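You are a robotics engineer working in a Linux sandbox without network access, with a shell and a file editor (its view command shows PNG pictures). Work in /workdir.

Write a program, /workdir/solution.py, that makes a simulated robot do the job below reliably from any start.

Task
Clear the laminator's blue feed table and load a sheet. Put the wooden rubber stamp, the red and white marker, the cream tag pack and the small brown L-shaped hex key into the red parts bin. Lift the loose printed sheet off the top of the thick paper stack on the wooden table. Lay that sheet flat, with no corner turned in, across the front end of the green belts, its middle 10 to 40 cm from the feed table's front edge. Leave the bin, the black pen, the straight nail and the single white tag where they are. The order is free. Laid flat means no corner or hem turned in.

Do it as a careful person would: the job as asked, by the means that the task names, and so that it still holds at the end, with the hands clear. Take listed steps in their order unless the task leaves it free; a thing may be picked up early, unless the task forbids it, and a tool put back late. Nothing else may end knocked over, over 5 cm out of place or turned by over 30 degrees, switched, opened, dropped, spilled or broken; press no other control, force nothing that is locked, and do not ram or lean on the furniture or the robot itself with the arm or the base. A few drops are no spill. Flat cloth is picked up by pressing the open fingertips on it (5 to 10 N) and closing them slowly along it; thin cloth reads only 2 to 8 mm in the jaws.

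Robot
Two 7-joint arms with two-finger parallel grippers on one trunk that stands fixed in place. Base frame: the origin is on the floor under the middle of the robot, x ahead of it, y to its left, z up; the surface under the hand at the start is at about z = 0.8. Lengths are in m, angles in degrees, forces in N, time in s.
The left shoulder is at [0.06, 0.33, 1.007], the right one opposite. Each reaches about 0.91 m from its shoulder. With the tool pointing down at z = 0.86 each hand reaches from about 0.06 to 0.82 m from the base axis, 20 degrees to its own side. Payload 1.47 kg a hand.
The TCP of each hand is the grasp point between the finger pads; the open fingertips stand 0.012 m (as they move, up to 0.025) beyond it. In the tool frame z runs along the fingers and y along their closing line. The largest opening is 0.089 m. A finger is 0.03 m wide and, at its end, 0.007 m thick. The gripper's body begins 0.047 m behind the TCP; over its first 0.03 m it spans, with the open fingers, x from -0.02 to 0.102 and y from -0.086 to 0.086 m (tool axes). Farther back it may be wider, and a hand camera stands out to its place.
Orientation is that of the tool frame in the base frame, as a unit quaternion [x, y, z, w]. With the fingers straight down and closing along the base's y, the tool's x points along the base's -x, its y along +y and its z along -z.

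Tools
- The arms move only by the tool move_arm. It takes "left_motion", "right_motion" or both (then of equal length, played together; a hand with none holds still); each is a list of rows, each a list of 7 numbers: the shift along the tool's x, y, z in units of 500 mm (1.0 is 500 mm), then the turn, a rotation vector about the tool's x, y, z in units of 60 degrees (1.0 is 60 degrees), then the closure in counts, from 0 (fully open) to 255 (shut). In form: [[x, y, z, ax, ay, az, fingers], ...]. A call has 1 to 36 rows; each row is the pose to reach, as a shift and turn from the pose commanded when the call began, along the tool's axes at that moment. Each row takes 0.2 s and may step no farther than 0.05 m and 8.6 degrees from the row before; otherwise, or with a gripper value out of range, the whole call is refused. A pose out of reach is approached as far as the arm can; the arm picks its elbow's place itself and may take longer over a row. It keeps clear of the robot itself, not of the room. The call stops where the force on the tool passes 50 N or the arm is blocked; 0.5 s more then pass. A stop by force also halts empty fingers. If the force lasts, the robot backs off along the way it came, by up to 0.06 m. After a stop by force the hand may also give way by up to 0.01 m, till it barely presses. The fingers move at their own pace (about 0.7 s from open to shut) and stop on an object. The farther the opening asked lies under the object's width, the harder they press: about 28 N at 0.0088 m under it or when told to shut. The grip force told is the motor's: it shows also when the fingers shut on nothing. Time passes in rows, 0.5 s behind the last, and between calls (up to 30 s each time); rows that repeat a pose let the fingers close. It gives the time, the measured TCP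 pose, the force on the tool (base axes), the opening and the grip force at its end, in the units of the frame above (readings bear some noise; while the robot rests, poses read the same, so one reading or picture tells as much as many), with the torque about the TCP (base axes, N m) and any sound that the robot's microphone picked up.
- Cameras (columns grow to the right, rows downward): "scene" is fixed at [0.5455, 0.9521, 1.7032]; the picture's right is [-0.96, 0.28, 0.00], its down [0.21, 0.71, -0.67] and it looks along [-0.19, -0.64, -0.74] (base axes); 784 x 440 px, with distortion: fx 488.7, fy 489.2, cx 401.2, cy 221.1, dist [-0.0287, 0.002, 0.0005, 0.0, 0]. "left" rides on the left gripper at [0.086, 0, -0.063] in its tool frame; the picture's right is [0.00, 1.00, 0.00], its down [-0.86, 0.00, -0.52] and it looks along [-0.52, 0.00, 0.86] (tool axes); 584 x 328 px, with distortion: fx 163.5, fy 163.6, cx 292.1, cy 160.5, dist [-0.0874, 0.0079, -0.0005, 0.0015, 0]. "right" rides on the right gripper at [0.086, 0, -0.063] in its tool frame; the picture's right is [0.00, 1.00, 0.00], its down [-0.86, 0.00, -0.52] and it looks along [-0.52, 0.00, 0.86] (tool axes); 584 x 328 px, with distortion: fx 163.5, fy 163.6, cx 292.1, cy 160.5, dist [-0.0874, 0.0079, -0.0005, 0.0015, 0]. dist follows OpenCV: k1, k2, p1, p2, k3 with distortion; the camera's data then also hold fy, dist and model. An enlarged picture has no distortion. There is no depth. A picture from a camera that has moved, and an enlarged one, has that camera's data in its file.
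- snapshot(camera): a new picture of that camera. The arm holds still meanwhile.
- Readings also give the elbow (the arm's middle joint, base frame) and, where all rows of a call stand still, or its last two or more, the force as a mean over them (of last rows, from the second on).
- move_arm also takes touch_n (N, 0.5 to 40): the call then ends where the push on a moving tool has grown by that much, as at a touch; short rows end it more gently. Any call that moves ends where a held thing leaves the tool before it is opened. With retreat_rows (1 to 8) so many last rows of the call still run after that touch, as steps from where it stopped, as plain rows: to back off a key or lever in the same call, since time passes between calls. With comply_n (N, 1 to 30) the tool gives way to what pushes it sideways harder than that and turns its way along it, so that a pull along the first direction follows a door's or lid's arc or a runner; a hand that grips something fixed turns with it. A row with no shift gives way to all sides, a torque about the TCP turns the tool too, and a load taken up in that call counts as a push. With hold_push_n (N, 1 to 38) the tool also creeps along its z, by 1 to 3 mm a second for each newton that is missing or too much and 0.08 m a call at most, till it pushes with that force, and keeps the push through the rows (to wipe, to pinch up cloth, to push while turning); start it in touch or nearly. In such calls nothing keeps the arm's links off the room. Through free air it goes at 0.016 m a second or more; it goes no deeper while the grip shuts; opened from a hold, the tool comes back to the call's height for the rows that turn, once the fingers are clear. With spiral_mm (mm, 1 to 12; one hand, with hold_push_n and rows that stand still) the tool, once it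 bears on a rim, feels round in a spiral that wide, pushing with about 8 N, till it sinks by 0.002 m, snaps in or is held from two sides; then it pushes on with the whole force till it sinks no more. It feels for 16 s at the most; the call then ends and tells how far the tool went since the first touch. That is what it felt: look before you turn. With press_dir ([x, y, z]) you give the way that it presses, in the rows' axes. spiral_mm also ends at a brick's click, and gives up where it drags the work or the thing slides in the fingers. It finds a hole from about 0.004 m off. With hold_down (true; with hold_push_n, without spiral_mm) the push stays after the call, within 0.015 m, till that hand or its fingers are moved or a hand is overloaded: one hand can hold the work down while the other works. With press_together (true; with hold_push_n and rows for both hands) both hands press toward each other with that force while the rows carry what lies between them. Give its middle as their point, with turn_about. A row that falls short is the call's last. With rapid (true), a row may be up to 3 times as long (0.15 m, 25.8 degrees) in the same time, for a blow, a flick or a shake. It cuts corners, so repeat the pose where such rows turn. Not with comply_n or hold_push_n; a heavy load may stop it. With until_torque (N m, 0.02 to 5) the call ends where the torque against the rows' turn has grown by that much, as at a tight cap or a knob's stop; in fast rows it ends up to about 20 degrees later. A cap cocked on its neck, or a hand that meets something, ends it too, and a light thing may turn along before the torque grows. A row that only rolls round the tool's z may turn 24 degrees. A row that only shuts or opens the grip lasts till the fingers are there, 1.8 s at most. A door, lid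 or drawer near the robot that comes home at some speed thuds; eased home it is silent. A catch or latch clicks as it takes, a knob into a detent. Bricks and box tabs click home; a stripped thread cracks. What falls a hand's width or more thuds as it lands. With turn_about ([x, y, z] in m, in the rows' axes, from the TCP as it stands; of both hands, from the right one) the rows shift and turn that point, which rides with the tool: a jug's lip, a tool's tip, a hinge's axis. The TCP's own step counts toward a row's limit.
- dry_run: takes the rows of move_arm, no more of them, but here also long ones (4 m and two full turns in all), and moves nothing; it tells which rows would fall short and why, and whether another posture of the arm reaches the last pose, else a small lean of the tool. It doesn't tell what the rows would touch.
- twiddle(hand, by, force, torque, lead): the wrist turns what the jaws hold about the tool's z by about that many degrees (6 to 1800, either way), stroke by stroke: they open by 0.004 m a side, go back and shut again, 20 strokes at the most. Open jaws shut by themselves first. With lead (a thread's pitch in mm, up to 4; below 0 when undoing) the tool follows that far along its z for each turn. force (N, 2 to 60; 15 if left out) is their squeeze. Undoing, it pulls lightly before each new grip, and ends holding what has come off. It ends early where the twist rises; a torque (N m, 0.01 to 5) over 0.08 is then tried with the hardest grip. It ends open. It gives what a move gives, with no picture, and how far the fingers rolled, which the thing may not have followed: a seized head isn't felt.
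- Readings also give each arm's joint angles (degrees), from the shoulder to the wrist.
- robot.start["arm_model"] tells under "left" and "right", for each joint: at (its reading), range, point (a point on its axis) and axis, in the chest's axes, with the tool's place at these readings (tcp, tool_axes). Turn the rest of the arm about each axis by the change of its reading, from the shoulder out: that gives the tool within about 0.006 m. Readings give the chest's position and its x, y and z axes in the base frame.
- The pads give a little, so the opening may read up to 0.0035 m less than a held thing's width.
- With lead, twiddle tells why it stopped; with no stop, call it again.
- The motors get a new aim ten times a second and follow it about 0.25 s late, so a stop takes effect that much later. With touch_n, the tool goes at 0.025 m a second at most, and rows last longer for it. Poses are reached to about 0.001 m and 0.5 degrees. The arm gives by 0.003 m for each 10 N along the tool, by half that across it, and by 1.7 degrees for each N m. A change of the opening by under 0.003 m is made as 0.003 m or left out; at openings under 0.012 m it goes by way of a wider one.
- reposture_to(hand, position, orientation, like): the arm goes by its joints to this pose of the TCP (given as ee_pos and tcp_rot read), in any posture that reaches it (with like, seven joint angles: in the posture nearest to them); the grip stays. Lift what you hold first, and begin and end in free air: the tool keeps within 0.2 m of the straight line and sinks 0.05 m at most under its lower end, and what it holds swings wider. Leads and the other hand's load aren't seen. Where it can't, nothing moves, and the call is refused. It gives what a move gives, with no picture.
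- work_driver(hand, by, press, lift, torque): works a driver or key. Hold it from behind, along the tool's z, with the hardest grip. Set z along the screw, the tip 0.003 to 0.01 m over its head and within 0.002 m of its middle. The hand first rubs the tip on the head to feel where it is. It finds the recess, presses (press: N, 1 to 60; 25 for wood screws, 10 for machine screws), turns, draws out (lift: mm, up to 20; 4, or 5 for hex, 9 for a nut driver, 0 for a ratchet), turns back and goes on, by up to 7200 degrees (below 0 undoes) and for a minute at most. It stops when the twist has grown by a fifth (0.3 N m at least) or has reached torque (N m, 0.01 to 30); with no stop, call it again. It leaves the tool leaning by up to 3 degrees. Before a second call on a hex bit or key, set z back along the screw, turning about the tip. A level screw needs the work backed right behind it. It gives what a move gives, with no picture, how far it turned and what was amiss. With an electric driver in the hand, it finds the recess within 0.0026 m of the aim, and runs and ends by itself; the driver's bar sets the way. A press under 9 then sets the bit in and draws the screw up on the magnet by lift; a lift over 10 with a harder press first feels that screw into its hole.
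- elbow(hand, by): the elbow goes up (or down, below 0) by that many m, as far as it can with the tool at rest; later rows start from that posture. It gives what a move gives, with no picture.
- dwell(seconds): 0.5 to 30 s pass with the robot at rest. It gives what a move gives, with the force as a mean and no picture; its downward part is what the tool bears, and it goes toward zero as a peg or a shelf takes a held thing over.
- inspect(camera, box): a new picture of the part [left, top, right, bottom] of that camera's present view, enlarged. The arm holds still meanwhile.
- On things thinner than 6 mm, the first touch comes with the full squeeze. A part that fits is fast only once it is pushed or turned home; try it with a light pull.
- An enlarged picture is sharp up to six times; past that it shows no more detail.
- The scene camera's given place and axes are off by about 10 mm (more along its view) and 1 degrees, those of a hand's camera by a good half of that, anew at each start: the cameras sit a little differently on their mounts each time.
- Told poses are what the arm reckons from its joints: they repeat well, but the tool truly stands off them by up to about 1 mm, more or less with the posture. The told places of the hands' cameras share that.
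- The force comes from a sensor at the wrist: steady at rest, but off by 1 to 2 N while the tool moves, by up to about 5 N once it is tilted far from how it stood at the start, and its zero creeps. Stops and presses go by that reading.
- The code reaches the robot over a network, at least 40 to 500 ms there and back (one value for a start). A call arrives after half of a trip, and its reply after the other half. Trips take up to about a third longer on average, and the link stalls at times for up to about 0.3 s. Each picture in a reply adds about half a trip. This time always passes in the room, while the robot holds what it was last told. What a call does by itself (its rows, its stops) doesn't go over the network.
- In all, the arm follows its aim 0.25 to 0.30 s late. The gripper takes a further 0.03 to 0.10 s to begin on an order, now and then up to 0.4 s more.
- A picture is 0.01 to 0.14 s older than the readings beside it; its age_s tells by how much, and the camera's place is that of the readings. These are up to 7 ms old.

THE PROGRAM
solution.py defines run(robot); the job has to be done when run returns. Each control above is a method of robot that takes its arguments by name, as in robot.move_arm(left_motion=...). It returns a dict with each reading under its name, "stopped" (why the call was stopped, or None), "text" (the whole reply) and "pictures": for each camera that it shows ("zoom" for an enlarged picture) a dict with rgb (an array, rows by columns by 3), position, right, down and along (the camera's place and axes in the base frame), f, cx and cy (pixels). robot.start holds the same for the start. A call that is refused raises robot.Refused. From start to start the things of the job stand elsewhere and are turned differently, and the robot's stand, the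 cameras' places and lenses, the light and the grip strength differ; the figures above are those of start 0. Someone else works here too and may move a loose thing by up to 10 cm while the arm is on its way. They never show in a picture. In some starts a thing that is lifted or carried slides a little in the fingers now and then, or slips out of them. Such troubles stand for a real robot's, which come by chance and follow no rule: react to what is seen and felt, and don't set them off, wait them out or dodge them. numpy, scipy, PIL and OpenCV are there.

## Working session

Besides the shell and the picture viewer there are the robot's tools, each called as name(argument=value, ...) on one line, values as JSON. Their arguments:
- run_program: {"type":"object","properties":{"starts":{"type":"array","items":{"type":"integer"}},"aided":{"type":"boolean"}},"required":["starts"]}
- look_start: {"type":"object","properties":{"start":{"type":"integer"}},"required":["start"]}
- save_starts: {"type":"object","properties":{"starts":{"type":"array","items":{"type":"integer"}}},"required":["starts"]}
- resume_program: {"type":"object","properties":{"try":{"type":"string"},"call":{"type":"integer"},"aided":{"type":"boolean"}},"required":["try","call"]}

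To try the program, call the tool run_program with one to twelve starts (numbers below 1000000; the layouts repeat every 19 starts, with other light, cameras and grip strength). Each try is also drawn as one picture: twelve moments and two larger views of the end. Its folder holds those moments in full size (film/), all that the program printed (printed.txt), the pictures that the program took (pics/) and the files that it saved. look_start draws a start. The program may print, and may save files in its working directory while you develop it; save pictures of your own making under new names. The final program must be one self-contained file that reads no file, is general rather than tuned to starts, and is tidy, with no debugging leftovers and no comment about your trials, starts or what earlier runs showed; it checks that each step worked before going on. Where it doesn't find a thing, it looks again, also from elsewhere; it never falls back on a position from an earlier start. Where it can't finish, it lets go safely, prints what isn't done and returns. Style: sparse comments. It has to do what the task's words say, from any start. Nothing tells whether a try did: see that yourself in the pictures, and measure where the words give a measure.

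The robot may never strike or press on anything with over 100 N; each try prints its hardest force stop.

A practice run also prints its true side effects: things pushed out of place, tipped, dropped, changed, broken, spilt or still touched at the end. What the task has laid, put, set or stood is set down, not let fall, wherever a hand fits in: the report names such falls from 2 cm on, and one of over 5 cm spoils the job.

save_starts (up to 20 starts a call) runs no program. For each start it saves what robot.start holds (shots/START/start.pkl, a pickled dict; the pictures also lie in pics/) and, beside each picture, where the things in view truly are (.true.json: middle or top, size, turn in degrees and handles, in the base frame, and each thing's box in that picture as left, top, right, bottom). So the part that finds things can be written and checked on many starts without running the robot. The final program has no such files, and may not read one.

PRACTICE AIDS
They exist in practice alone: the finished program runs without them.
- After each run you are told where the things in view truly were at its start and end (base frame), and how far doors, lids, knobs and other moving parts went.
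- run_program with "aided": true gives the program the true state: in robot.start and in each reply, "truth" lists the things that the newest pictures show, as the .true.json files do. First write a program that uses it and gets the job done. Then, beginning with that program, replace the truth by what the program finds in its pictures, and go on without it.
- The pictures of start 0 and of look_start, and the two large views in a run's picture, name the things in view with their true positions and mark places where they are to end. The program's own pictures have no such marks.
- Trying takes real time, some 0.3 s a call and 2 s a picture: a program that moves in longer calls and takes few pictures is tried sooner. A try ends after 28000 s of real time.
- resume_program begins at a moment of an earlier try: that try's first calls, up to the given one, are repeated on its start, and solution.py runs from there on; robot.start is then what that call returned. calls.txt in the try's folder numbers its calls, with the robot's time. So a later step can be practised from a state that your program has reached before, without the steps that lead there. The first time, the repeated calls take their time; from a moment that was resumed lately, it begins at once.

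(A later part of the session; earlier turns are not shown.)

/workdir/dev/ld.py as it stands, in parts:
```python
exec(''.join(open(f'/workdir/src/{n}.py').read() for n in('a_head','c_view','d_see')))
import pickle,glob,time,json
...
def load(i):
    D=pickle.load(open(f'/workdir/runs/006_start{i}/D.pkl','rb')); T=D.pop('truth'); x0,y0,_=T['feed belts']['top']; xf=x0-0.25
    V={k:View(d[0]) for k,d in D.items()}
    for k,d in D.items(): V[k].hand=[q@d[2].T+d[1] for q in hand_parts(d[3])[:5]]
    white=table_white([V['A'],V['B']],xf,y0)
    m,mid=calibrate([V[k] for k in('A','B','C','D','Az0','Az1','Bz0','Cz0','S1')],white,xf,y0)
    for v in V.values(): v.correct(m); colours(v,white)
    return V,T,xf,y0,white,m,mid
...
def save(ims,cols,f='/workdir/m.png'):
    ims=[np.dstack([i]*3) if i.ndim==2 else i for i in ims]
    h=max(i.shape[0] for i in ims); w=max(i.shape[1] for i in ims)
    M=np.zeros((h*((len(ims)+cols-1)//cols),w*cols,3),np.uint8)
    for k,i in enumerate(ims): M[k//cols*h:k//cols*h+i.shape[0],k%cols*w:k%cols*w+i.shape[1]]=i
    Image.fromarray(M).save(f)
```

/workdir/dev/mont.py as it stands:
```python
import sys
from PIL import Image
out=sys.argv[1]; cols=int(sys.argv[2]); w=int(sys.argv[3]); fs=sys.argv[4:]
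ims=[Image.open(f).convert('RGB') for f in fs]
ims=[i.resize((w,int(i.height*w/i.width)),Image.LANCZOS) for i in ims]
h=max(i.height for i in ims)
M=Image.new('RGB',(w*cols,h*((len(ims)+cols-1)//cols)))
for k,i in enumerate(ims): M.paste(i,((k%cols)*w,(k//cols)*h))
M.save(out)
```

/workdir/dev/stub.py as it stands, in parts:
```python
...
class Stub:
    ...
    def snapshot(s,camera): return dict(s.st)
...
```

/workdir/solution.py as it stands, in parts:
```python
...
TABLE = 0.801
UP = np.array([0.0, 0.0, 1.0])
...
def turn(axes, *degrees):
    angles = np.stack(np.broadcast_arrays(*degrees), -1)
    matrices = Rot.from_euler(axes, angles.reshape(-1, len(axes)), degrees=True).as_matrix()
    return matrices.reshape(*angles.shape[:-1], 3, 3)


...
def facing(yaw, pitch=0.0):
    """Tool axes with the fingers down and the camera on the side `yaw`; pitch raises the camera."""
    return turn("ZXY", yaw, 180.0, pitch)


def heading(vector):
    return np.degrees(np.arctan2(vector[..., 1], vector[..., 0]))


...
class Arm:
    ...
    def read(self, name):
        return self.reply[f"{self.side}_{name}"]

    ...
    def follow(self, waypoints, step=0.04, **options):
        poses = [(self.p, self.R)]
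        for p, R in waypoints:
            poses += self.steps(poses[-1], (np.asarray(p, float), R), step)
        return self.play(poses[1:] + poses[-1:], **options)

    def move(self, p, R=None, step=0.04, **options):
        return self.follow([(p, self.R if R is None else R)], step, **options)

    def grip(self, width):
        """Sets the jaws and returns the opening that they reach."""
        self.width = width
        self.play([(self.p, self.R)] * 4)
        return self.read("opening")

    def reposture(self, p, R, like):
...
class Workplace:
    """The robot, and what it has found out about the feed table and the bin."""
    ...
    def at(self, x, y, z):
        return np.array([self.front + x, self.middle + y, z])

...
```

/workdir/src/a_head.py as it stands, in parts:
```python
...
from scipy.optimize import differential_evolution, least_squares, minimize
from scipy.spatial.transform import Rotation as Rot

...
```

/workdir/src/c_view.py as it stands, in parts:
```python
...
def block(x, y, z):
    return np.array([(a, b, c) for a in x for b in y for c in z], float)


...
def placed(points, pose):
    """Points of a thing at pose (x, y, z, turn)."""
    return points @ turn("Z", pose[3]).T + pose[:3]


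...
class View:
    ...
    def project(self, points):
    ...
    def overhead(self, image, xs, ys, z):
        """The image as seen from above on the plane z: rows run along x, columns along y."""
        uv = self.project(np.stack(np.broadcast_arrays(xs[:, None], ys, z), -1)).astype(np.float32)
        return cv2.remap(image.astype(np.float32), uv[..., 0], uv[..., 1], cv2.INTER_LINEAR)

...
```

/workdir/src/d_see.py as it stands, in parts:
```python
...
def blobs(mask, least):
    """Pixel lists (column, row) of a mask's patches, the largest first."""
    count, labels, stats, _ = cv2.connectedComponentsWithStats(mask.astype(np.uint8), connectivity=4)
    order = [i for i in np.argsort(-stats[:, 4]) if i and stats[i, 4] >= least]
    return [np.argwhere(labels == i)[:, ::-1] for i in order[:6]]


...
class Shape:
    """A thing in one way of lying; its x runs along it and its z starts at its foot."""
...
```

View /workdir/m.png

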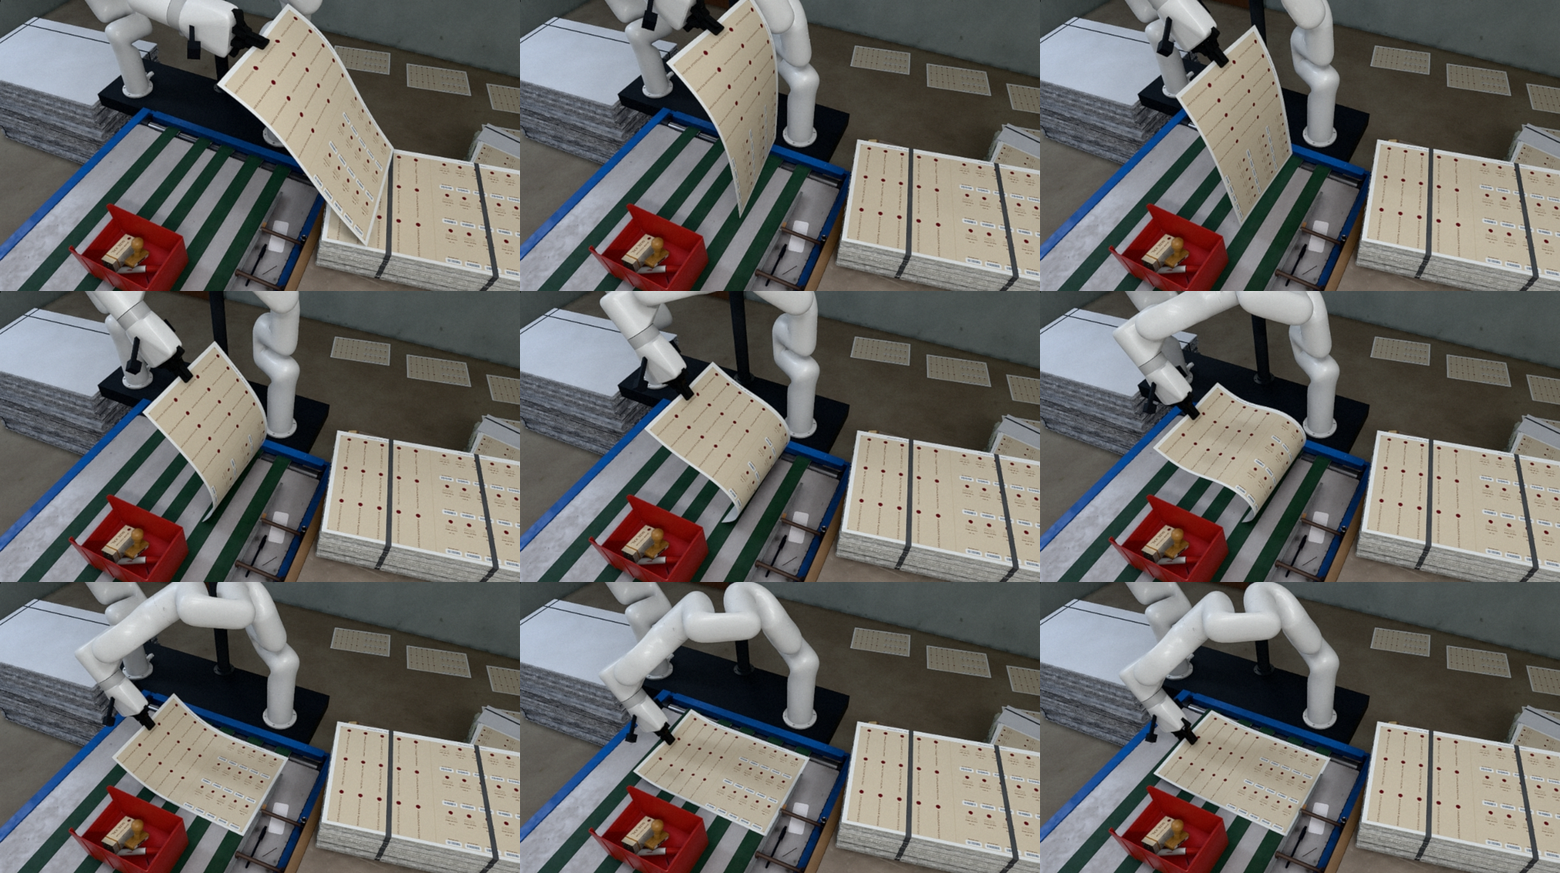

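```bash
cd /workdir && cat > dev/e7.py <<'EOF'
def slant(pitch, yaw=0.0):
    return turn("ZX", yaw, 90 - pitch) @ facing(0)

def run(robot):
    import sys, pickle; sys.stdout = open("log.txt", "w", 1); np.set_printoptions(precision=3, suppress=True, linewidth=200)
    robot.start = dict(robot.dwell(seconds=0.5), pictures=robot.snapshot(camera='left')['pictures'])
    place = Workplace(robot); arm = place.left
    def T(n='printed sheet'):
        t=[t for t in robot.snapshot(camera='scene')['truth'] if t['name']==n]
        return t[0] if t else None
    def show(tag):
        t=T(); c=np.array(t['own_corners']) if t else None
        print(tag, arm.p, arm.read('opening'), np.round(arm.read('joint angles')), arm.read('elbow'), t and (np.array(t['centre']), (c[1]+c[2])/2, (c[0]+c[3])/2, t['lies_open']))
    b=T('feed belts')['top']; place.front, place.middle = b[0]-0.25, b[1]
    c=np.array(T()['corners']); c=c[np.argsort(c[:,1])]; edge=c[:2].mean(0); yaw=heading(c[2:].mean(0)-edge)-90
    arm.width=0.043
    arm.move(place.at(0.25,0.1,1.15), facing(0))
    arm.reposture(place.at(0.25,0.15,1.15), slant(0,yaw), like=[10,0,0,120,-70,100,45]); show('pre')
    R=slant(0,yaw)
    arm.move(edge-0.07*R[:,2],R); arm.move(edge-0.002*R[:,2],touch_n=3); arm.grip(0); show('pinch')
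    x=0.19
    arm.follow([(edge+0.04*UP,R)],step=0.012); show('lift')
    arm.follow([(place.at(x,0.3,1.25),slant(20,yaw/2)),(place.at(x,0.22,1.37),slant(40))],step=0.025); show('high')
    arm.follow([(place.at(x,0.18,1.34),slant(70))],step=0.02); show('off')
    for k in range(4):
        arm.follow([(place.at(x,0.1,1.28),slant(75)),(place.at(x,0.18,1.34),slant(70))],step=0.01); show('wave')
    arm.follow([(place.at(x,0.2,1.27),slant(85))],step=0.02); show('hang')
    for a in (85,75,60,45,30,15,5):
        L=0.455-0.014*(1-a/90)
        arm.follow([(place.at(x,0.222-L*np.cos(np.radians(a)),TABLE+L*np.sin(np.radians(a))),slant(np.clip(a+10,62,85)))],step=0.015); show('lay')
    arm.grip(0.03); show('open')
    arm.follow([(arm.p+[0,-0.025,0.01],slant(80))],step=0.006); show('out')
    arm.move(arm.p+0.15*UP,facing(0)); show('end')
EOF
cat src/[a-y]_*.py dev/e7.py > solution.py
python3 - <<'EOF'
import pickle
D=pickle.load(open('/workdir/runs/006_start0/D.pkl','rb')); print(list(D))
exec(open('/workdir/dev/ld.py').read())
ims=[]
for i in (0,1,2,5,8,13,14,16):
    D=pickle.load(open(f'/workdir/runs/006_start{i}/D.pkl','rb'))
    ims+= [cv2.resize(D[k][0]['rgb'],(400,225)) for k in ('S1','S2')]
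save(ims,4)
EOF
```

```text
['truth', 'A', 'Az0', 'Az1', 'C', 'Cz0', 'B', 'Bz0', 'S1', 'S2', 'D']
```

resume_program(try="008_start13", call=239, aided=true)

```text
start 13: the program ran to its end; ended at 505 s after 47 calls; force stops 1, the hardest at 50 N; side effects: none; picture: runs/012_start13/film.png
truly, at the start (base frame, m): rubber stamp middle [0.522, 0.218, 0.84], turned 151.0 degrees; parts bin middle [0.78, 0.06, 0.864], turned 0.0 degrees; hex key middle [0.363, 0.067, 0.803], turned -172.0 degrees; outsize tag pack middle [0.493, 0.125, 0.819], turned -165.0 degrees; marker pen middle [0.555, -0.089, 0.809], turned -27.0 degrees; printed sheet middle [0.445, 0.661, 1.048], its own corners [[0.25, 0.855, 1.048], [0.341, 0.407, 1.048], [0.64, 0.468, 1.048], [0.549, 0.916, 1.048]], 100% lying open; feed belts top [0.49, 0.065, 0.802], turned -90.0 degrees; front belt roller middle [0.304, 0.066, 0.774], turned to 0.0 degrees (shut 0.0, open 360.0)
truly, at the end (base frame, m): rubber stamp middle [0.769, 0.056, 0.844], turned 101.0 degrees; parts bin middle [0.78, 0.06, 0.864], turned 0.0 degrees; outsize tag pack middle [0.637, 0.127, 0.818], turned 178.0 degrees; marker pen middle [0.809, 0.042, 0.815], turned -79.0 degrees; printed sheet middle [0.425, 0.067, 0.802], its own corners [[0.268, 0.292, 0.802], [0.278, -0.165, 0.802], [0.583, -0.158, 0.802], [0.573, 0.299, 0.802]], 100% lying open; feed belts top [0.49, 0.065, 0.802], turned -90.0 degrees; front belt roller middle [0.304, 0.066, 0.774], turned to 0.0 degrees (shut 0.0, open 360.0)
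truly, parts that move: front belt roller turns from 0 (shut) to 360 (open) degrees: 0 at the start, 0 to 0 on the way, 0 at the end; side guide slides from 0 (shut) to 30 (open) mm: 0 at the start, 0 to 0 on the way, 0 at the end; guide clamp screw turns from 0 (shut) to 180 (open) degrees: 0 at the start, 0 to 0 on the way, 0 at the end; conveyor belts slides from 0 (shut) to 500000 (open) mm: 0 at the start, -0.4 to 0.1 on the way, -0.4 at the end
```

View /workdir/m.png

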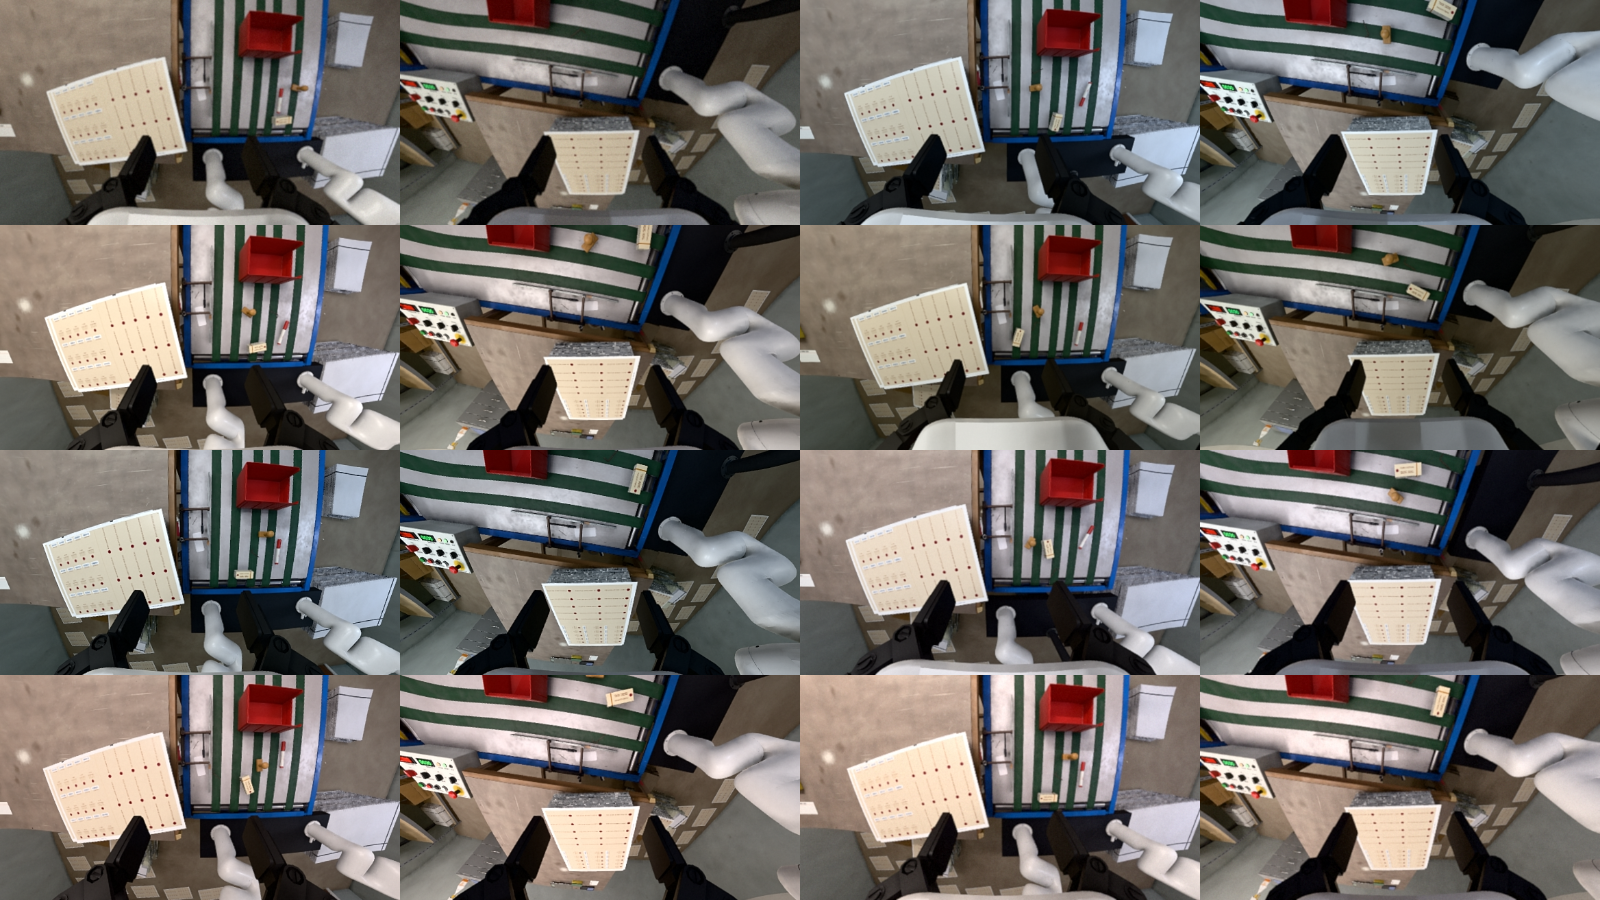

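```bash
cd /workdir && cat runs/012_start13/log.txt | cut -c1-260; P=runs/012_start13/pics; F=$(ls $P/*scene.png | tail -n 10 | head -n 9); python3 dev/mont.py m.png 3 420 $F
```

```text
pre [0.49  0.215 1.15 ] 0.0424 [ 52.  34. -15.  76. -62. 135.  27.] [0.199, 0.1759, 1.221] (array([0.445, 0.661, 1.043]), array([0.491, 0.438, 1.043]), array([0.4  , 0.885, 1.043]), 1.0)
pinch [0.491 0.436 1.043] 0.0015 [ 37.  20. -20. 113. -65. 107.  44.] [0.1879, 0.2562, 1.2659] (array([0.445, 0.661, 1.043]), array([0.491, 0.438, 1.043]), array([0.4  , 0.885, 1.043]), 1.0)
lift [0.491 0.438 1.083] 0.0015 [ 38.  16. -21. 112. -68. 110.  40.] [0.172, 0.2668, 1.275] (array([0.445, 0.66 , 1.056]), array([0.49 , 0.439, 1.083]), array([0.399, 0.883, 1.043]), 1.0)
high [0.43  0.285 1.37 ] 0.0015 [ 45.  17. -10.  41. -61. 137.  -7.] [0.161, 0.2421, 1.2728] (array([0.427, 0.433, 1.197]), array([0.43 , 0.288, 1.372]), array([0.424, 0.599, 1.043]), 0.72)
   short [0.43  0.245 1.34 ] [0.4301, 0.2723, 1.3585] [41.6, 26.1, -14.5, 21.0, -50.9, 142.1, -11.8]
off [0.43  0.272 1.359] 0.0015 [ 42.  26. -14.  21. -51. 142. -12.] [0.199, 0.224, 1.248] (array([0.428, 0.418, 1.184]), array([0.43 , 0.273, 1.357]), array([0.427, 0.593, 1.043]), 0.74)
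   short [0.43  0.245 1.34 ] [0.4299, 0.223, 1.3217] [49.9, 24.9, -55.6, 24.6, 2.3, 139.4, -0.9]
wave [0.43  0.223 1.322] 0.0015 [ 50.  25. -56.  25.   2. 139.  -1.] [0.1902, 0.243, 1.2599] (array([0.429, 0.347, 1.143]), array([0.429, 0.217, 1.319]), array([0.426, 0.536, 1.042]), 0.73)
   short [0.43  0.245 1.34 ] [0.4282, 0.2236, 1.3222] [47.1, 25.8, -54.0, 21.8, 3.3, 140.9, -1.3]
wave [0.428 0.224 1.322] 0.0015 [ 47.  26. -54.  22.   3. 141.  -1.] [0.197, 0.245, 1.2568] (array([0.427, 0.348, 1.144]), array([0.428, 0.218, 1.319]), array([0.425, 0.536, 1.042]), 0.73)
   short [0.43  0.245 1.34 ] [0.4297, 0.224, 1.3223] [45.8, 26.2, -53.0, 20.6, 3.4, 141.2, -1.1]
wave [0.43  0.224 1.322] 0.0015 [ 46.  26. -53.  21.   3. 141.  -1.] [0.2002, 0.246, 1.256] (array([0.429, 0.35 , 1.144]), array([0.429, 0.219, 1.319]), array([0.426, 0.538, 1.042]), 0.73)
   short [0.43  0.245 1.34 ] [0.4296, 0.2191, 1.3196] [49.9, 24.2, -52.4, 25.6, 0.9, 139.1, 0.7]
wave [0.43  0.219 1.32 ] 0.0015 [ 50.  24. -52.  26.   1. 139.   1.] [0.188, 0.2429, 1.2609] (array([0.428, 0.344, 1.142]), array([0.429, 0.213, 1.316]), array([0.425, 0.534, 1.042]), 0.73)
hang [0.43  0.265 1.27 ] 0.0015 [ 72.  -9. -49.  70. -13. 117.  18.] [0.0941, 0.3521, 1.302] (array([0.428, 0.395, 1.109]), array([0.43 , 0.257, 1.266]), array([0.423, 0.597, 1.043]), 0.77)
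lay [0.43  0.247 1.253] 0.0015 [ 72. -11. -46.  75. -13. 114.  22.] [0.09, 0.3591, 1.302] (array([0.427, 0.388, 1.102]), array([0.429, 0.238, 1.25 ]), array([0.423, 0.595, 1.043]), 0.81)
lay [0.43  0.17  1.238] 0.0015 [ 73.  -4. -43.  74.  -8. 111.  27.] [0.0999, 0.323, 1.3022] (array([0.427, 0.316, 1.094]), array([0.431, 0.161, 1.235]), array([0.421, 0.526, 1.043]), 0.82)
lay [0.43  0.062 1.191] 0.0015 [ 76.  19. -45.  61.  -4. 116.  30.] [0.126, 0.2141, 1.2728] (array([0.425, 0.153, 0.985]), array([0.431, 0.062, 1.19 ]), array([0.406, 0.298, 0.821]), 0.53)
lay [ 0.43  -0.03   1.118] 0.0015 [ 71.  39. -40.  44.   1. 121.  35.] [0.1611, 0.1371, 1.21] (array([0.424, 0.106, 0.939]), array([ 0.431, -0.033,  1.115]), array([0.407, 0.29 , 0.822]), 0.73)
lay [ 0.43  -0.099  1.024] 0.0015 [ 69.  51. -35.  37.   7. 117.  43.] [0.181, 0.1019, 1.1559] (array([0.425, 0.063, 0.875]), array([ 0.431, -0.104,  1.019]), array([0.415, 0.269, 0.802]), 0.85)
lay [ 0.43  -0.141  0.916] 0.0015 [ 69.  61. -32.  37.   9. 108.  48.] [0.186, 0.0811, 1.111] (array([0.425, 0.048, 0.823]), array([ 0.431, -0.15 ,  0.909]), array([0.417, 0.271, 0.802]), 0.95)
lay [ 0.43  -0.153  0.84 ] 0.0015 [ 70.  65. -30.  42.  10.  99.  50.] [0.1828, 0.0719, 1.089] (array([0.425, 0.057, 0.804]), array([ 0.431, -0.167,  0.832]), array([0.418, 0.285, 0.802]), 1.0)
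open [ 0.43  -0.153  0.84 ] 0.0295 [ 70.  65. -30.  42.  10. 100.  50.] [0.1839, 0.0719, 1.0881] (array([0.425, 0.067, 0.804]), array([ 0.43 , -0.161,  0.815]), array([0.42 , 0.295, 0.802]), 1.0)
out [ 0.43  -0.178  0.85 ] 0.0295 [ 76.  50. -33.  69.  19.  76.  46.] [0.1481, 0.0921, 1.1621] (array([0.425, 0.067, 0.802]), array([ 0.43 , -0.162,  0.802]), array([0.42 , 0.295, 0.802]), 1.0)
end [ 0.43  -0.178  1.   ] 0.0295 [ 74.  37. -33.  66.  19.  83.  44.] [0.1451, 0.1359, 1.2159] (array([0.425, 0.067, 0.802]), array([ 0.43 , -0.162,  0.802]), array([0.42 , 0.295, 0.802]), 1.0)
```

View /workdir/m.png

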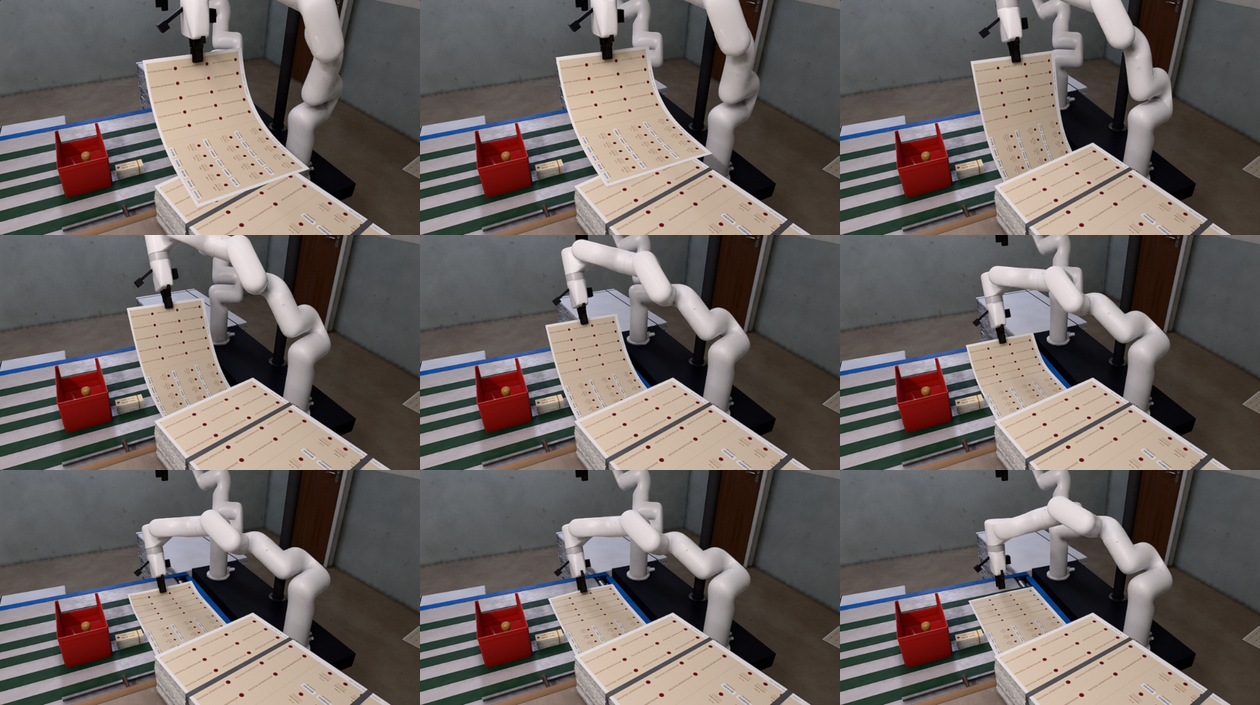

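```bash
cd /workdir && grep -E "stop|Trying|gripped|lifted|plan|over bin|put" runs/008_start13/log.txt | cut -c1-190 | tail -n 42; echo; grep -E "stop|Trying|bin|put" runs/008_start4/log.txt | cut -c1-150 | head -n 14; grep -E "RES|stop" runs/010_start13/log.txt | cut -c1-200
```

```text
   gripped [0. 0. 0.] 0.0379 [0.5, -0.2, 0.1]
   stop left stopped in row 6 (left hand): the held thing left the tool; the commanded pose is now the  [0.654, 0.126, 0.9717] [0.0, 0.0, -0.2] 0.0
   lifted 0.0 [0.0, 0.0, -0.2] [-117.4, -16.8, 135.8, 113.9, -1.2, 22.8, 23.7] [0.1482, 0.24, 1.2769]
Trying again: the tag pack slipped out.
plan hex key [236.   0.   2. -21.  36. 180.  12.   0.  26.] [37.  1. 19.  9.] 2.92
   stop left stopped in row 8 (left hand): the force on the tool changed by as much as was asked; the c [0.3579, 0.0722, 0.8269] [-0.2, 0.0, 0.3] 0.0256
   gripped [0.     0.     0.0005] 0.0032 [0.0, 0.4, -0.4]
   lifted 0.0032 [-0.1, 0.3, -0.4] [-94.0, 19.0, 138.9, 130.1, -13.3, 65.2, 27.7] [0.09, 0.39, 1.297]
   over bin 0.9477234401349073 [-144.0, -56.6, 136.4, 41.7, 33.6, 78.5, 8.4] [0.296, 0.203, 1.1359]
   put [0. 0. 0.] 0.0032 [0.0, 0.2, 0.0]
plan tag pack [199.  35. -27.   4. -25. 127.   1.   4.  21.] [11.  4. 21.  9.] 2.13
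   gripped [0. 0. 0.] 0.0379 [0.3, -0.1, 0.0]
   lifted 0.0379 [0.3, 0.3, -1.3] [-126.5, -14.1, 145.6, 113.6, -10.7, 22.7, 30.1] [0.151, 0.2569, 1.281]
   over bin 0.46938775510204084 [-153.1, -58.3, 153.8, 40.4, 51.6, 62.8, -51.0] [0.315, 0.2269, 1.121]
   stop left stopped in row 3 (left hand): the force on the tool changed by as much as was asked; the c [0.7984, 0.018, 0.9189] [0.4, 0.2, -0.3] 0.0379
   put [ 0.0008 -0.0022  0.0558] 0.0379 [0.4, 0.2, -0.3]
plan tag pack [-73.   1.   0.   4. -17. 132.  -2.   2.  19.] [50.  4. 18.  9.] 1.6
   over bin 0.8048780487804879 [-156.0, -62.0, 143.1, 19.1, 51.3, 75.4, -32.3] [0.3269, 0.246, 1.1081]
plan tag pack [ 12.   0.  -1.   5. -16. 132.  -2.   2.  19.] [50.  4. 18. 10.] 1.56
   over bin 0.6737588652482269 [-155.9, -60.8, 144.9, 21.3, 50.1, 74.9, -33.3] [0.325, 0.244, 1.112]
plan tag pack [-100.    1.    1.    4.  -16.  132.   -2.    2.   19.] [50.  4. 18. 10.] 1.6
   stop left stopped in row 2 (left hand): the force on the tool changed by as much as was asked; the c [0.6569, 0.1259, 0.8491] [0.1, 0.0, -1.2] 0.0379
Trying again: there is no way down into the bin for the tag pack.
plan tag pack [155.  20.  24.  -2.  -3. 177.  -5.   2.  20.] [16.  2. 19.  7.] 2.26
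   gripped [0. 0. 0.] 0.0392 [0.0, 0.1, -0.2]
   stop left stopped in row 6 (left hand): the held thing left the tool; the commanded pose is now the  [0.6118, 0.1253, 0.9687] [0.1, -0.2, -0.1] 0.0
   lifted 0.0 [0.1, -0.2, -0.1] [-118.9, -13.5, 138.5, 110.3, 2.9, 40.9, 18.7] [0.142, 0.2529, 1.283]
Trying again: the tag pack slipped out.
plan tag pack [213.  21.  28.   4.  -5. 176.  -6.   4.  20.] [24.  4. 17.  7.] 2.29
   gripped [0. 0. 0.] 0.0392 [0.1, 0.1, 0.7]
   lifted 0.0392 [0.3, 0.1, -1.3] [-123.3, -9.6, 144.3, 111.7, -3.1, 40.4, 23.4] [0.136, 0.2709, 1.289]
   over bin 0.9161028416779432 [-145.3, -53.7, 146.0, 42.4, 28.2, 73.5, 9.4] [0.292, 0.2048, 1.1449]
   stop left stopped in row 3 (left hand): the force on the tool changed by as much as was asked; the c [0.7559, 0.0593, 0.9225] [0.1, -0.2, -0.1] 0.0392
   put [ 0.0005 -0.0004  0.0522] 0.0392 [0.1, -0.2, -0.1]
plan tag pack [ 242.    4.    1.    2.   -5. -183.   -6.    3.   19.] [50.  3. 20.  7.] 2.09
   over bin 0.7940199335548173 [-151.2, -57.9, 143.9, 20.1, 30.3, 87.7, 13.4] [0.312, 0.2272, 1.127]
plan tag pack [194.  -1.   0.   2.  -5. 177.  -6.   4.  19.] [50.  3. 20.  8.] 2.09
   over bin 0.6916666666666667 [-151.2, -58.5, 140.9, 19.0, 33.2, 88.3, 13.3] [0.3141, 0.2291, 1.1251]
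plan tag pack [ 46.  -1.  -0.   2.  -5. 177.  -6.   3.  20.] [50.  3. 19.  8.] 2.08
   stop left stopped in row 7 (left hand): the held thing left the tool; the commanded pose is now the  [0.6073, 0.1269, 0.8968] [0.3, 0.0, 0.0] 0.0
   stop left stopped in row 2 (left hand): the force on the tool changed by as much as was asked; the c [0.6065, 0.1259, 0.8645] [-0.2, 0.2, 1.2] 0.0
Trying again: there is no way down into the bin for the tag pack.

   stop left stopped in row 8 (left hand): the force on the tool changed by as much as was asked; the c [0.4097, 0.0672, 0.8264] [0.0, 0.1, 0.5] 0.025
   stop left stopped in row 24 (left hand): the held thing left the tool; the commanded pose is now the [0.7354, 0.1863, 0.9861] [-0.4, 0.3, -0.1] 0.0
Trying again: the hex key slipped out.
   bin [ 0.6864  0.1852  0.801  -0.    ] 0.9441747572815534
   over bin 0.9392523364485982 [1.7, 37.2, 12.6, 64.1, 0.3, 80.5, -105.9] [0.277, 0.3121, 1.2101]
   put [0. 0. 0.] 0.0166 [0.2, -0.2, 2.9]
   bin [ 0.6864  0.1867  0.801  -0.2428] 0.9819277108433735
   over bin 0.823240589198036 [25.3, 26.2, -7.9, 79.8, 0.9, 67.0, 14.0] [0.222, 0.2609, 1.2471]
   put [0. 0. 0.] 0.0381 [-0.3, 0.2, -0.7]
   bin [ 0.6864  0.1862  0.801  -0.2428] 0.9803149606299213
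   over bin 0.5783783783783784 [23.2, 37.6, -17.8, 58.9, 10.8, 76.3, 2.3] [0.2672, 0.2589, 1.2089]
   stop left stopped in row 8 (left hand): the force on the tool changed by as much as was asked; the c [0.7213, 0.1809, 0.8836] [0.3, 0.1, 0.8] 0.030
   put [ 0.0005 -0.      0.0026] 0.0307 [0.3, 0.1, 0.8]
   bin [ 0.6864  0.1857  0.801  -0.2428] 0.9664031620553359
RES pack 0 0 -0.006 2 0.0379 (array([-0.6, -0.6, 33. ]), 2)
   stop left stopped in row 1 (left hand): the force on the tool changed by as much as was asked; the c [0.4929, 0.1262, 0.8517] [-0.6, 0.1, -0.5] 0.0379
RES pack 0.027 27 0 2 0.0379 (array([-26.4,   0.2,   6.4]), 2)
   stop left stopped in row 2 (left hand): the force on the tool changed by as much as was asked; the c [0.5136, 0.1309, 0.8379] [0.4, 0.0, 0.7] 0.0379
   stop left stopped in row 5 (left hand): the held thing left the tool; the commanded pose is now the  [0.4875, 0.1243, 0.9504] [-0.3, -0.1, -0.5] 0.0
RES pack 0 25 -0.004 1 0.0 (array([-53.6,   1.3, 120. ]), 2)
RES pack 0.012 15 -0.004 2 0.0384 (array([-12.4,   0. ,  11.8]), 1)
RES pack 0 0 0 2 0.0384 (array([ 1. ,  0.2, 19. ]), 1)
RES pack 0.027 10 0 2 0.0379 (array([-28. ,   1. ,  14.2]), 1)
   stop left stopped in row 7 (left hand): the held thing left the tool; the commanded pose is now the  [0.4898, 0.1219, 0.9817] [0.2, 0.0, -0.2] 0.0
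RES pack 0 0 -0.006 1 0.0 (array([  1.8,   3.8, 162.7]), 2)
RES pack 0.027 27 0 2 0.0379 (array([-27.2,   0. ,   6. ]), 1)
RES pack 0 25 -0.004 2 0.0379 (array([-0.8,  0.2, 16. ]), 0)
RES pack 0.012 15 -0.004 2 0.0379 (array([-13.1,  -0. ,  14.7]), 3)
   stop left stopped in row 2 (left hand): the force on the tool changed by as much as was asked; the c [0.5025, 0.1206, 0.837] [0.2, 0.1, -1.1] 0.0379
RES pack 0 0 0 2 0.0379 (array([-0., -0., 20.]), 0)
   stop left stopped in row 2 (left hand): the force on the tool changed by as much as was asked; the c [0.4937, 0.1181, 0.8379] [-0.2, 0.1, -1.0] 0.0379
   stop left stopped in row 5 (left hand): the held thing left the tool; the commanded pose is now the  [0.5182, 0.1236, 0.925] [0.0, 0.2, 0.0] 0.0
RES pack 0.027 10 0 0 0.0 (array([-41.4,   0.2, 101.3]), 0)
```

```bash
cd /workdir && cat > src/d_sheet.py <<'EOF'
# ---------------------------------------------------------------- the sheet

WIDTH, LENGTH = 0.305, 0.457
SHEET = Shape("sheet", {"cream": [block((-0.218, 0.218), (-0.142, 0.142), (0.001,))]},
              [((-LENGTH / 2, LENGTH / 2), (-WIDTH / 2, WIDTH / 2), 0.001)])


def sheet_edge(view, front, middle):
    """Middle of the near edge of the sheet on the stack and the heading of its length, or None."""
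    xs, ys, guess = front + np.arange(-0.15, 0.6, 0.002), middle + np.arange(0.2, 1.0, 0.002), TABLE + 0.24
    light = view.overhead(view.balanced[..., :2].mean(-1), xs, ys, guess)
    hidden = view.overhead(~view.hidden, xs, ys, guess) < 0.99
    paper = ndi.binary_fill_holes(ndi.binary_closing(light > 0.85 * np.percentile(light, 90), iterations=2))
    for pixels in blobs(ndi.binary_opening(paper, iterations=8), 15000)[:1]:
        corners = cv2.boxPoints(cv2.minAreaRect(pixels))[:, ::-1] * 0.002 + [xs[0], ys[0]]
        near, far = corners[np.argsort(corners[:, 1])].reshape(2, 2, 2).mean(1)
        pose = np.r_[near, guess, heading(far - near)]
        half = np.linalg.norm(np.diff(corners[np.argsort(corners[:, 1])[:2]], axis=0)) / 2
        across, along = np.linspace(-0.8, 0.8, 30) * half, np.linspace(0.02, 0.2, 30)
        rims = [rim(view, placed(np.c_[u + 0 * v, v + 0 * u, 0 * u * v], pose), turn("Z", pose[3] + out)[:, 0])
                for u, v, out in ((0, across, 180), (along, half, 90), (along, -half, -90))]
        if min(map(len, rims)) < 8:
            return None
        end, left, right = rims
        angle = pose[3] - np.degrees(np.arctan(theilslopes(*((end - pose[:3]) @ turn("Z", pose[3]))[:, :2].T)[0]))
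        end, left, right = (np.median(points @ turn("Z", angle), 0) for points in rims)
        scale = WIDTH / (left[1] - right[1])
        if 0.8 < scale < 1.25:
            return np.r_[view.p + scale * (turn("Z", angle) @ [end[0], (left[1] + right[1]) / 2, guess] - view.p), angle]
    return None


def rim(view, points, outward):
    """Where the light falls most steeply on the way out past each point."""
    shifts = np.arange(-0.025, 0.025, 0.0005)
    lines = points[:, None] + shifts[:, None] * outward
    uv = view.project(lines).astype(np.float32)
    light, seen = (cv2.remap(image.astype(np.float32), uv[..., 0], uv[..., 1], cv2.INTER_LINEAR)
                   for image in (view.balanced[..., 1], ~view.hidden))
    steepest = ndi.gaussian_filter1d(light, 2, axis=1, order=1).argmin(1)
    return lines[np.arange(len(points)), steepest][seen.min(1) > 0.99]


EOF
sed -i 's/^from scipy.spatial.transform import Rotation as Rot/&\nfrom scipy.stats import theilslopes/' src/a_head.py
sed -i "s/('a_head','c_view','d_see')/('a_head','c_view','d_see','d_sheet')/" dev/ld.py
cat > dev/t3.py <<'EOF'
exec(open('/workdir/dev/ld.py').read())
for i in (0,1,2,5,8,13,14,16):
    V,T,xf,y0,white,m,mid=load(i)
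    c=np.array(T['printed sheet']['own_corners']); e=(c[1]+c[2])/2; e[2]=1.043
    for k in ('S1','S2'):
        t=time.time(); r=sheet_edge(V[k],xf,y0)
        print(i,k,r if r is None else ((r[:3]-e)@turn('Z',101.5)*1000, round(r[3],1)), round(time.time()-t,2))
EOF
python3 dev/t3.py
```

```text
0 S1 (array([-3.3, -3.4, 11.7]), np.float64(101.2)) 0.04
0 S2 None 0.03
1 S1 (array([-3.3, -4.3, 11.3]), np.float64(101.3)) 0.03
1 S2 None 0.03
2 S1 (array([-3.3, -3.3, 11.6]), np.float64(101.1)) 0.03
2 S2 None 0.03
5 S1 (array([-1.6, -2.7, 11.2]), np.float64(101.2)) 0.03
5 S2 None 0.03
8 S1 (array([-1.9, -2.3, 10.6]), np.float64(101.3)) 0.03
8 S2 None 0.03
13 S1 (array([-3. , -1.8, 11.2]), np.float64(101.4)) 0.03
13 S2 None 0.03
14 S1 (array([-2.1, -2.8, 11.9]), np.float64(101.3)) 0.03
14 S2 None 0.03
16 S1 (array([-2.5, -2.9, 11.3]), np.float64(101.5)) 0.03
16 S2 None 0.03
```

```bash
cd /workdir && python3 - <<'EOF'
exec(open('/workdir/dev/ld.py').read())
ims=[]
for i in (0,13):
    V,T,xf,y0,white,m,mid=load(i); v=V['S1']
    c=np.array(T['printed sheet']['own_corners']); e=(c[1]+c[2])/2; e[2]=1.043
    pose=np.r_[e,101.5]
    for s in (1,-1):
        u=np.r_[np.arange(0.004,0.04,0.004),np.arange(0.05,0.3,0.03)]
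        p=rim(v,placed(np.c_[u,0*u+s*0.1525,0*u],pose),turn('Z',101.5+90*s)[:,0]); print(i,s,((p-e)@turn('Z',101.5))[:,1]*1000)
    a,b=np.meshgrid(np.arange(-0.06,0.55,0.001),np.arange(-0.2,0.2,0.001),indexing='xy')
    uv=v.project(placed(np.stack([a,b,0*a],-1),pose)).astype(np.float32)
    im=cv2.remap(v.rgb,uv[...,0],uv[...,1],cv2.INTER_CUBIC); cv2.rectangle(im,(60,47),(517,352),(255,0,255),1); ims.append(im)
save(ims,2)
EOF
```

```text
0 1 [156.  155.5 156.  156.  155.5 156.  156.  156.  155.5 156.  155.5]
0 -1 [-156.5 -156.5 -156.5 -157.  -156.5 -156.5 -158.5 -159.5 -160.  -159.5 -159.5 -159.5 -160.5 -157.5 -161.  -161.5 -161.  -161.5]
13 1 [157.5 157.5 157.5 157.  157.  156.5 157.  157.  156.5 157.  157. ]
13 -1 [-155.  -155.  -155.  -155.5 -155.  -155.5 -157.  -158.  -158.  -158.5 -157.5 -158.5 -158.5 -155.  -158.5 -159.  -159.  -159. ]
```

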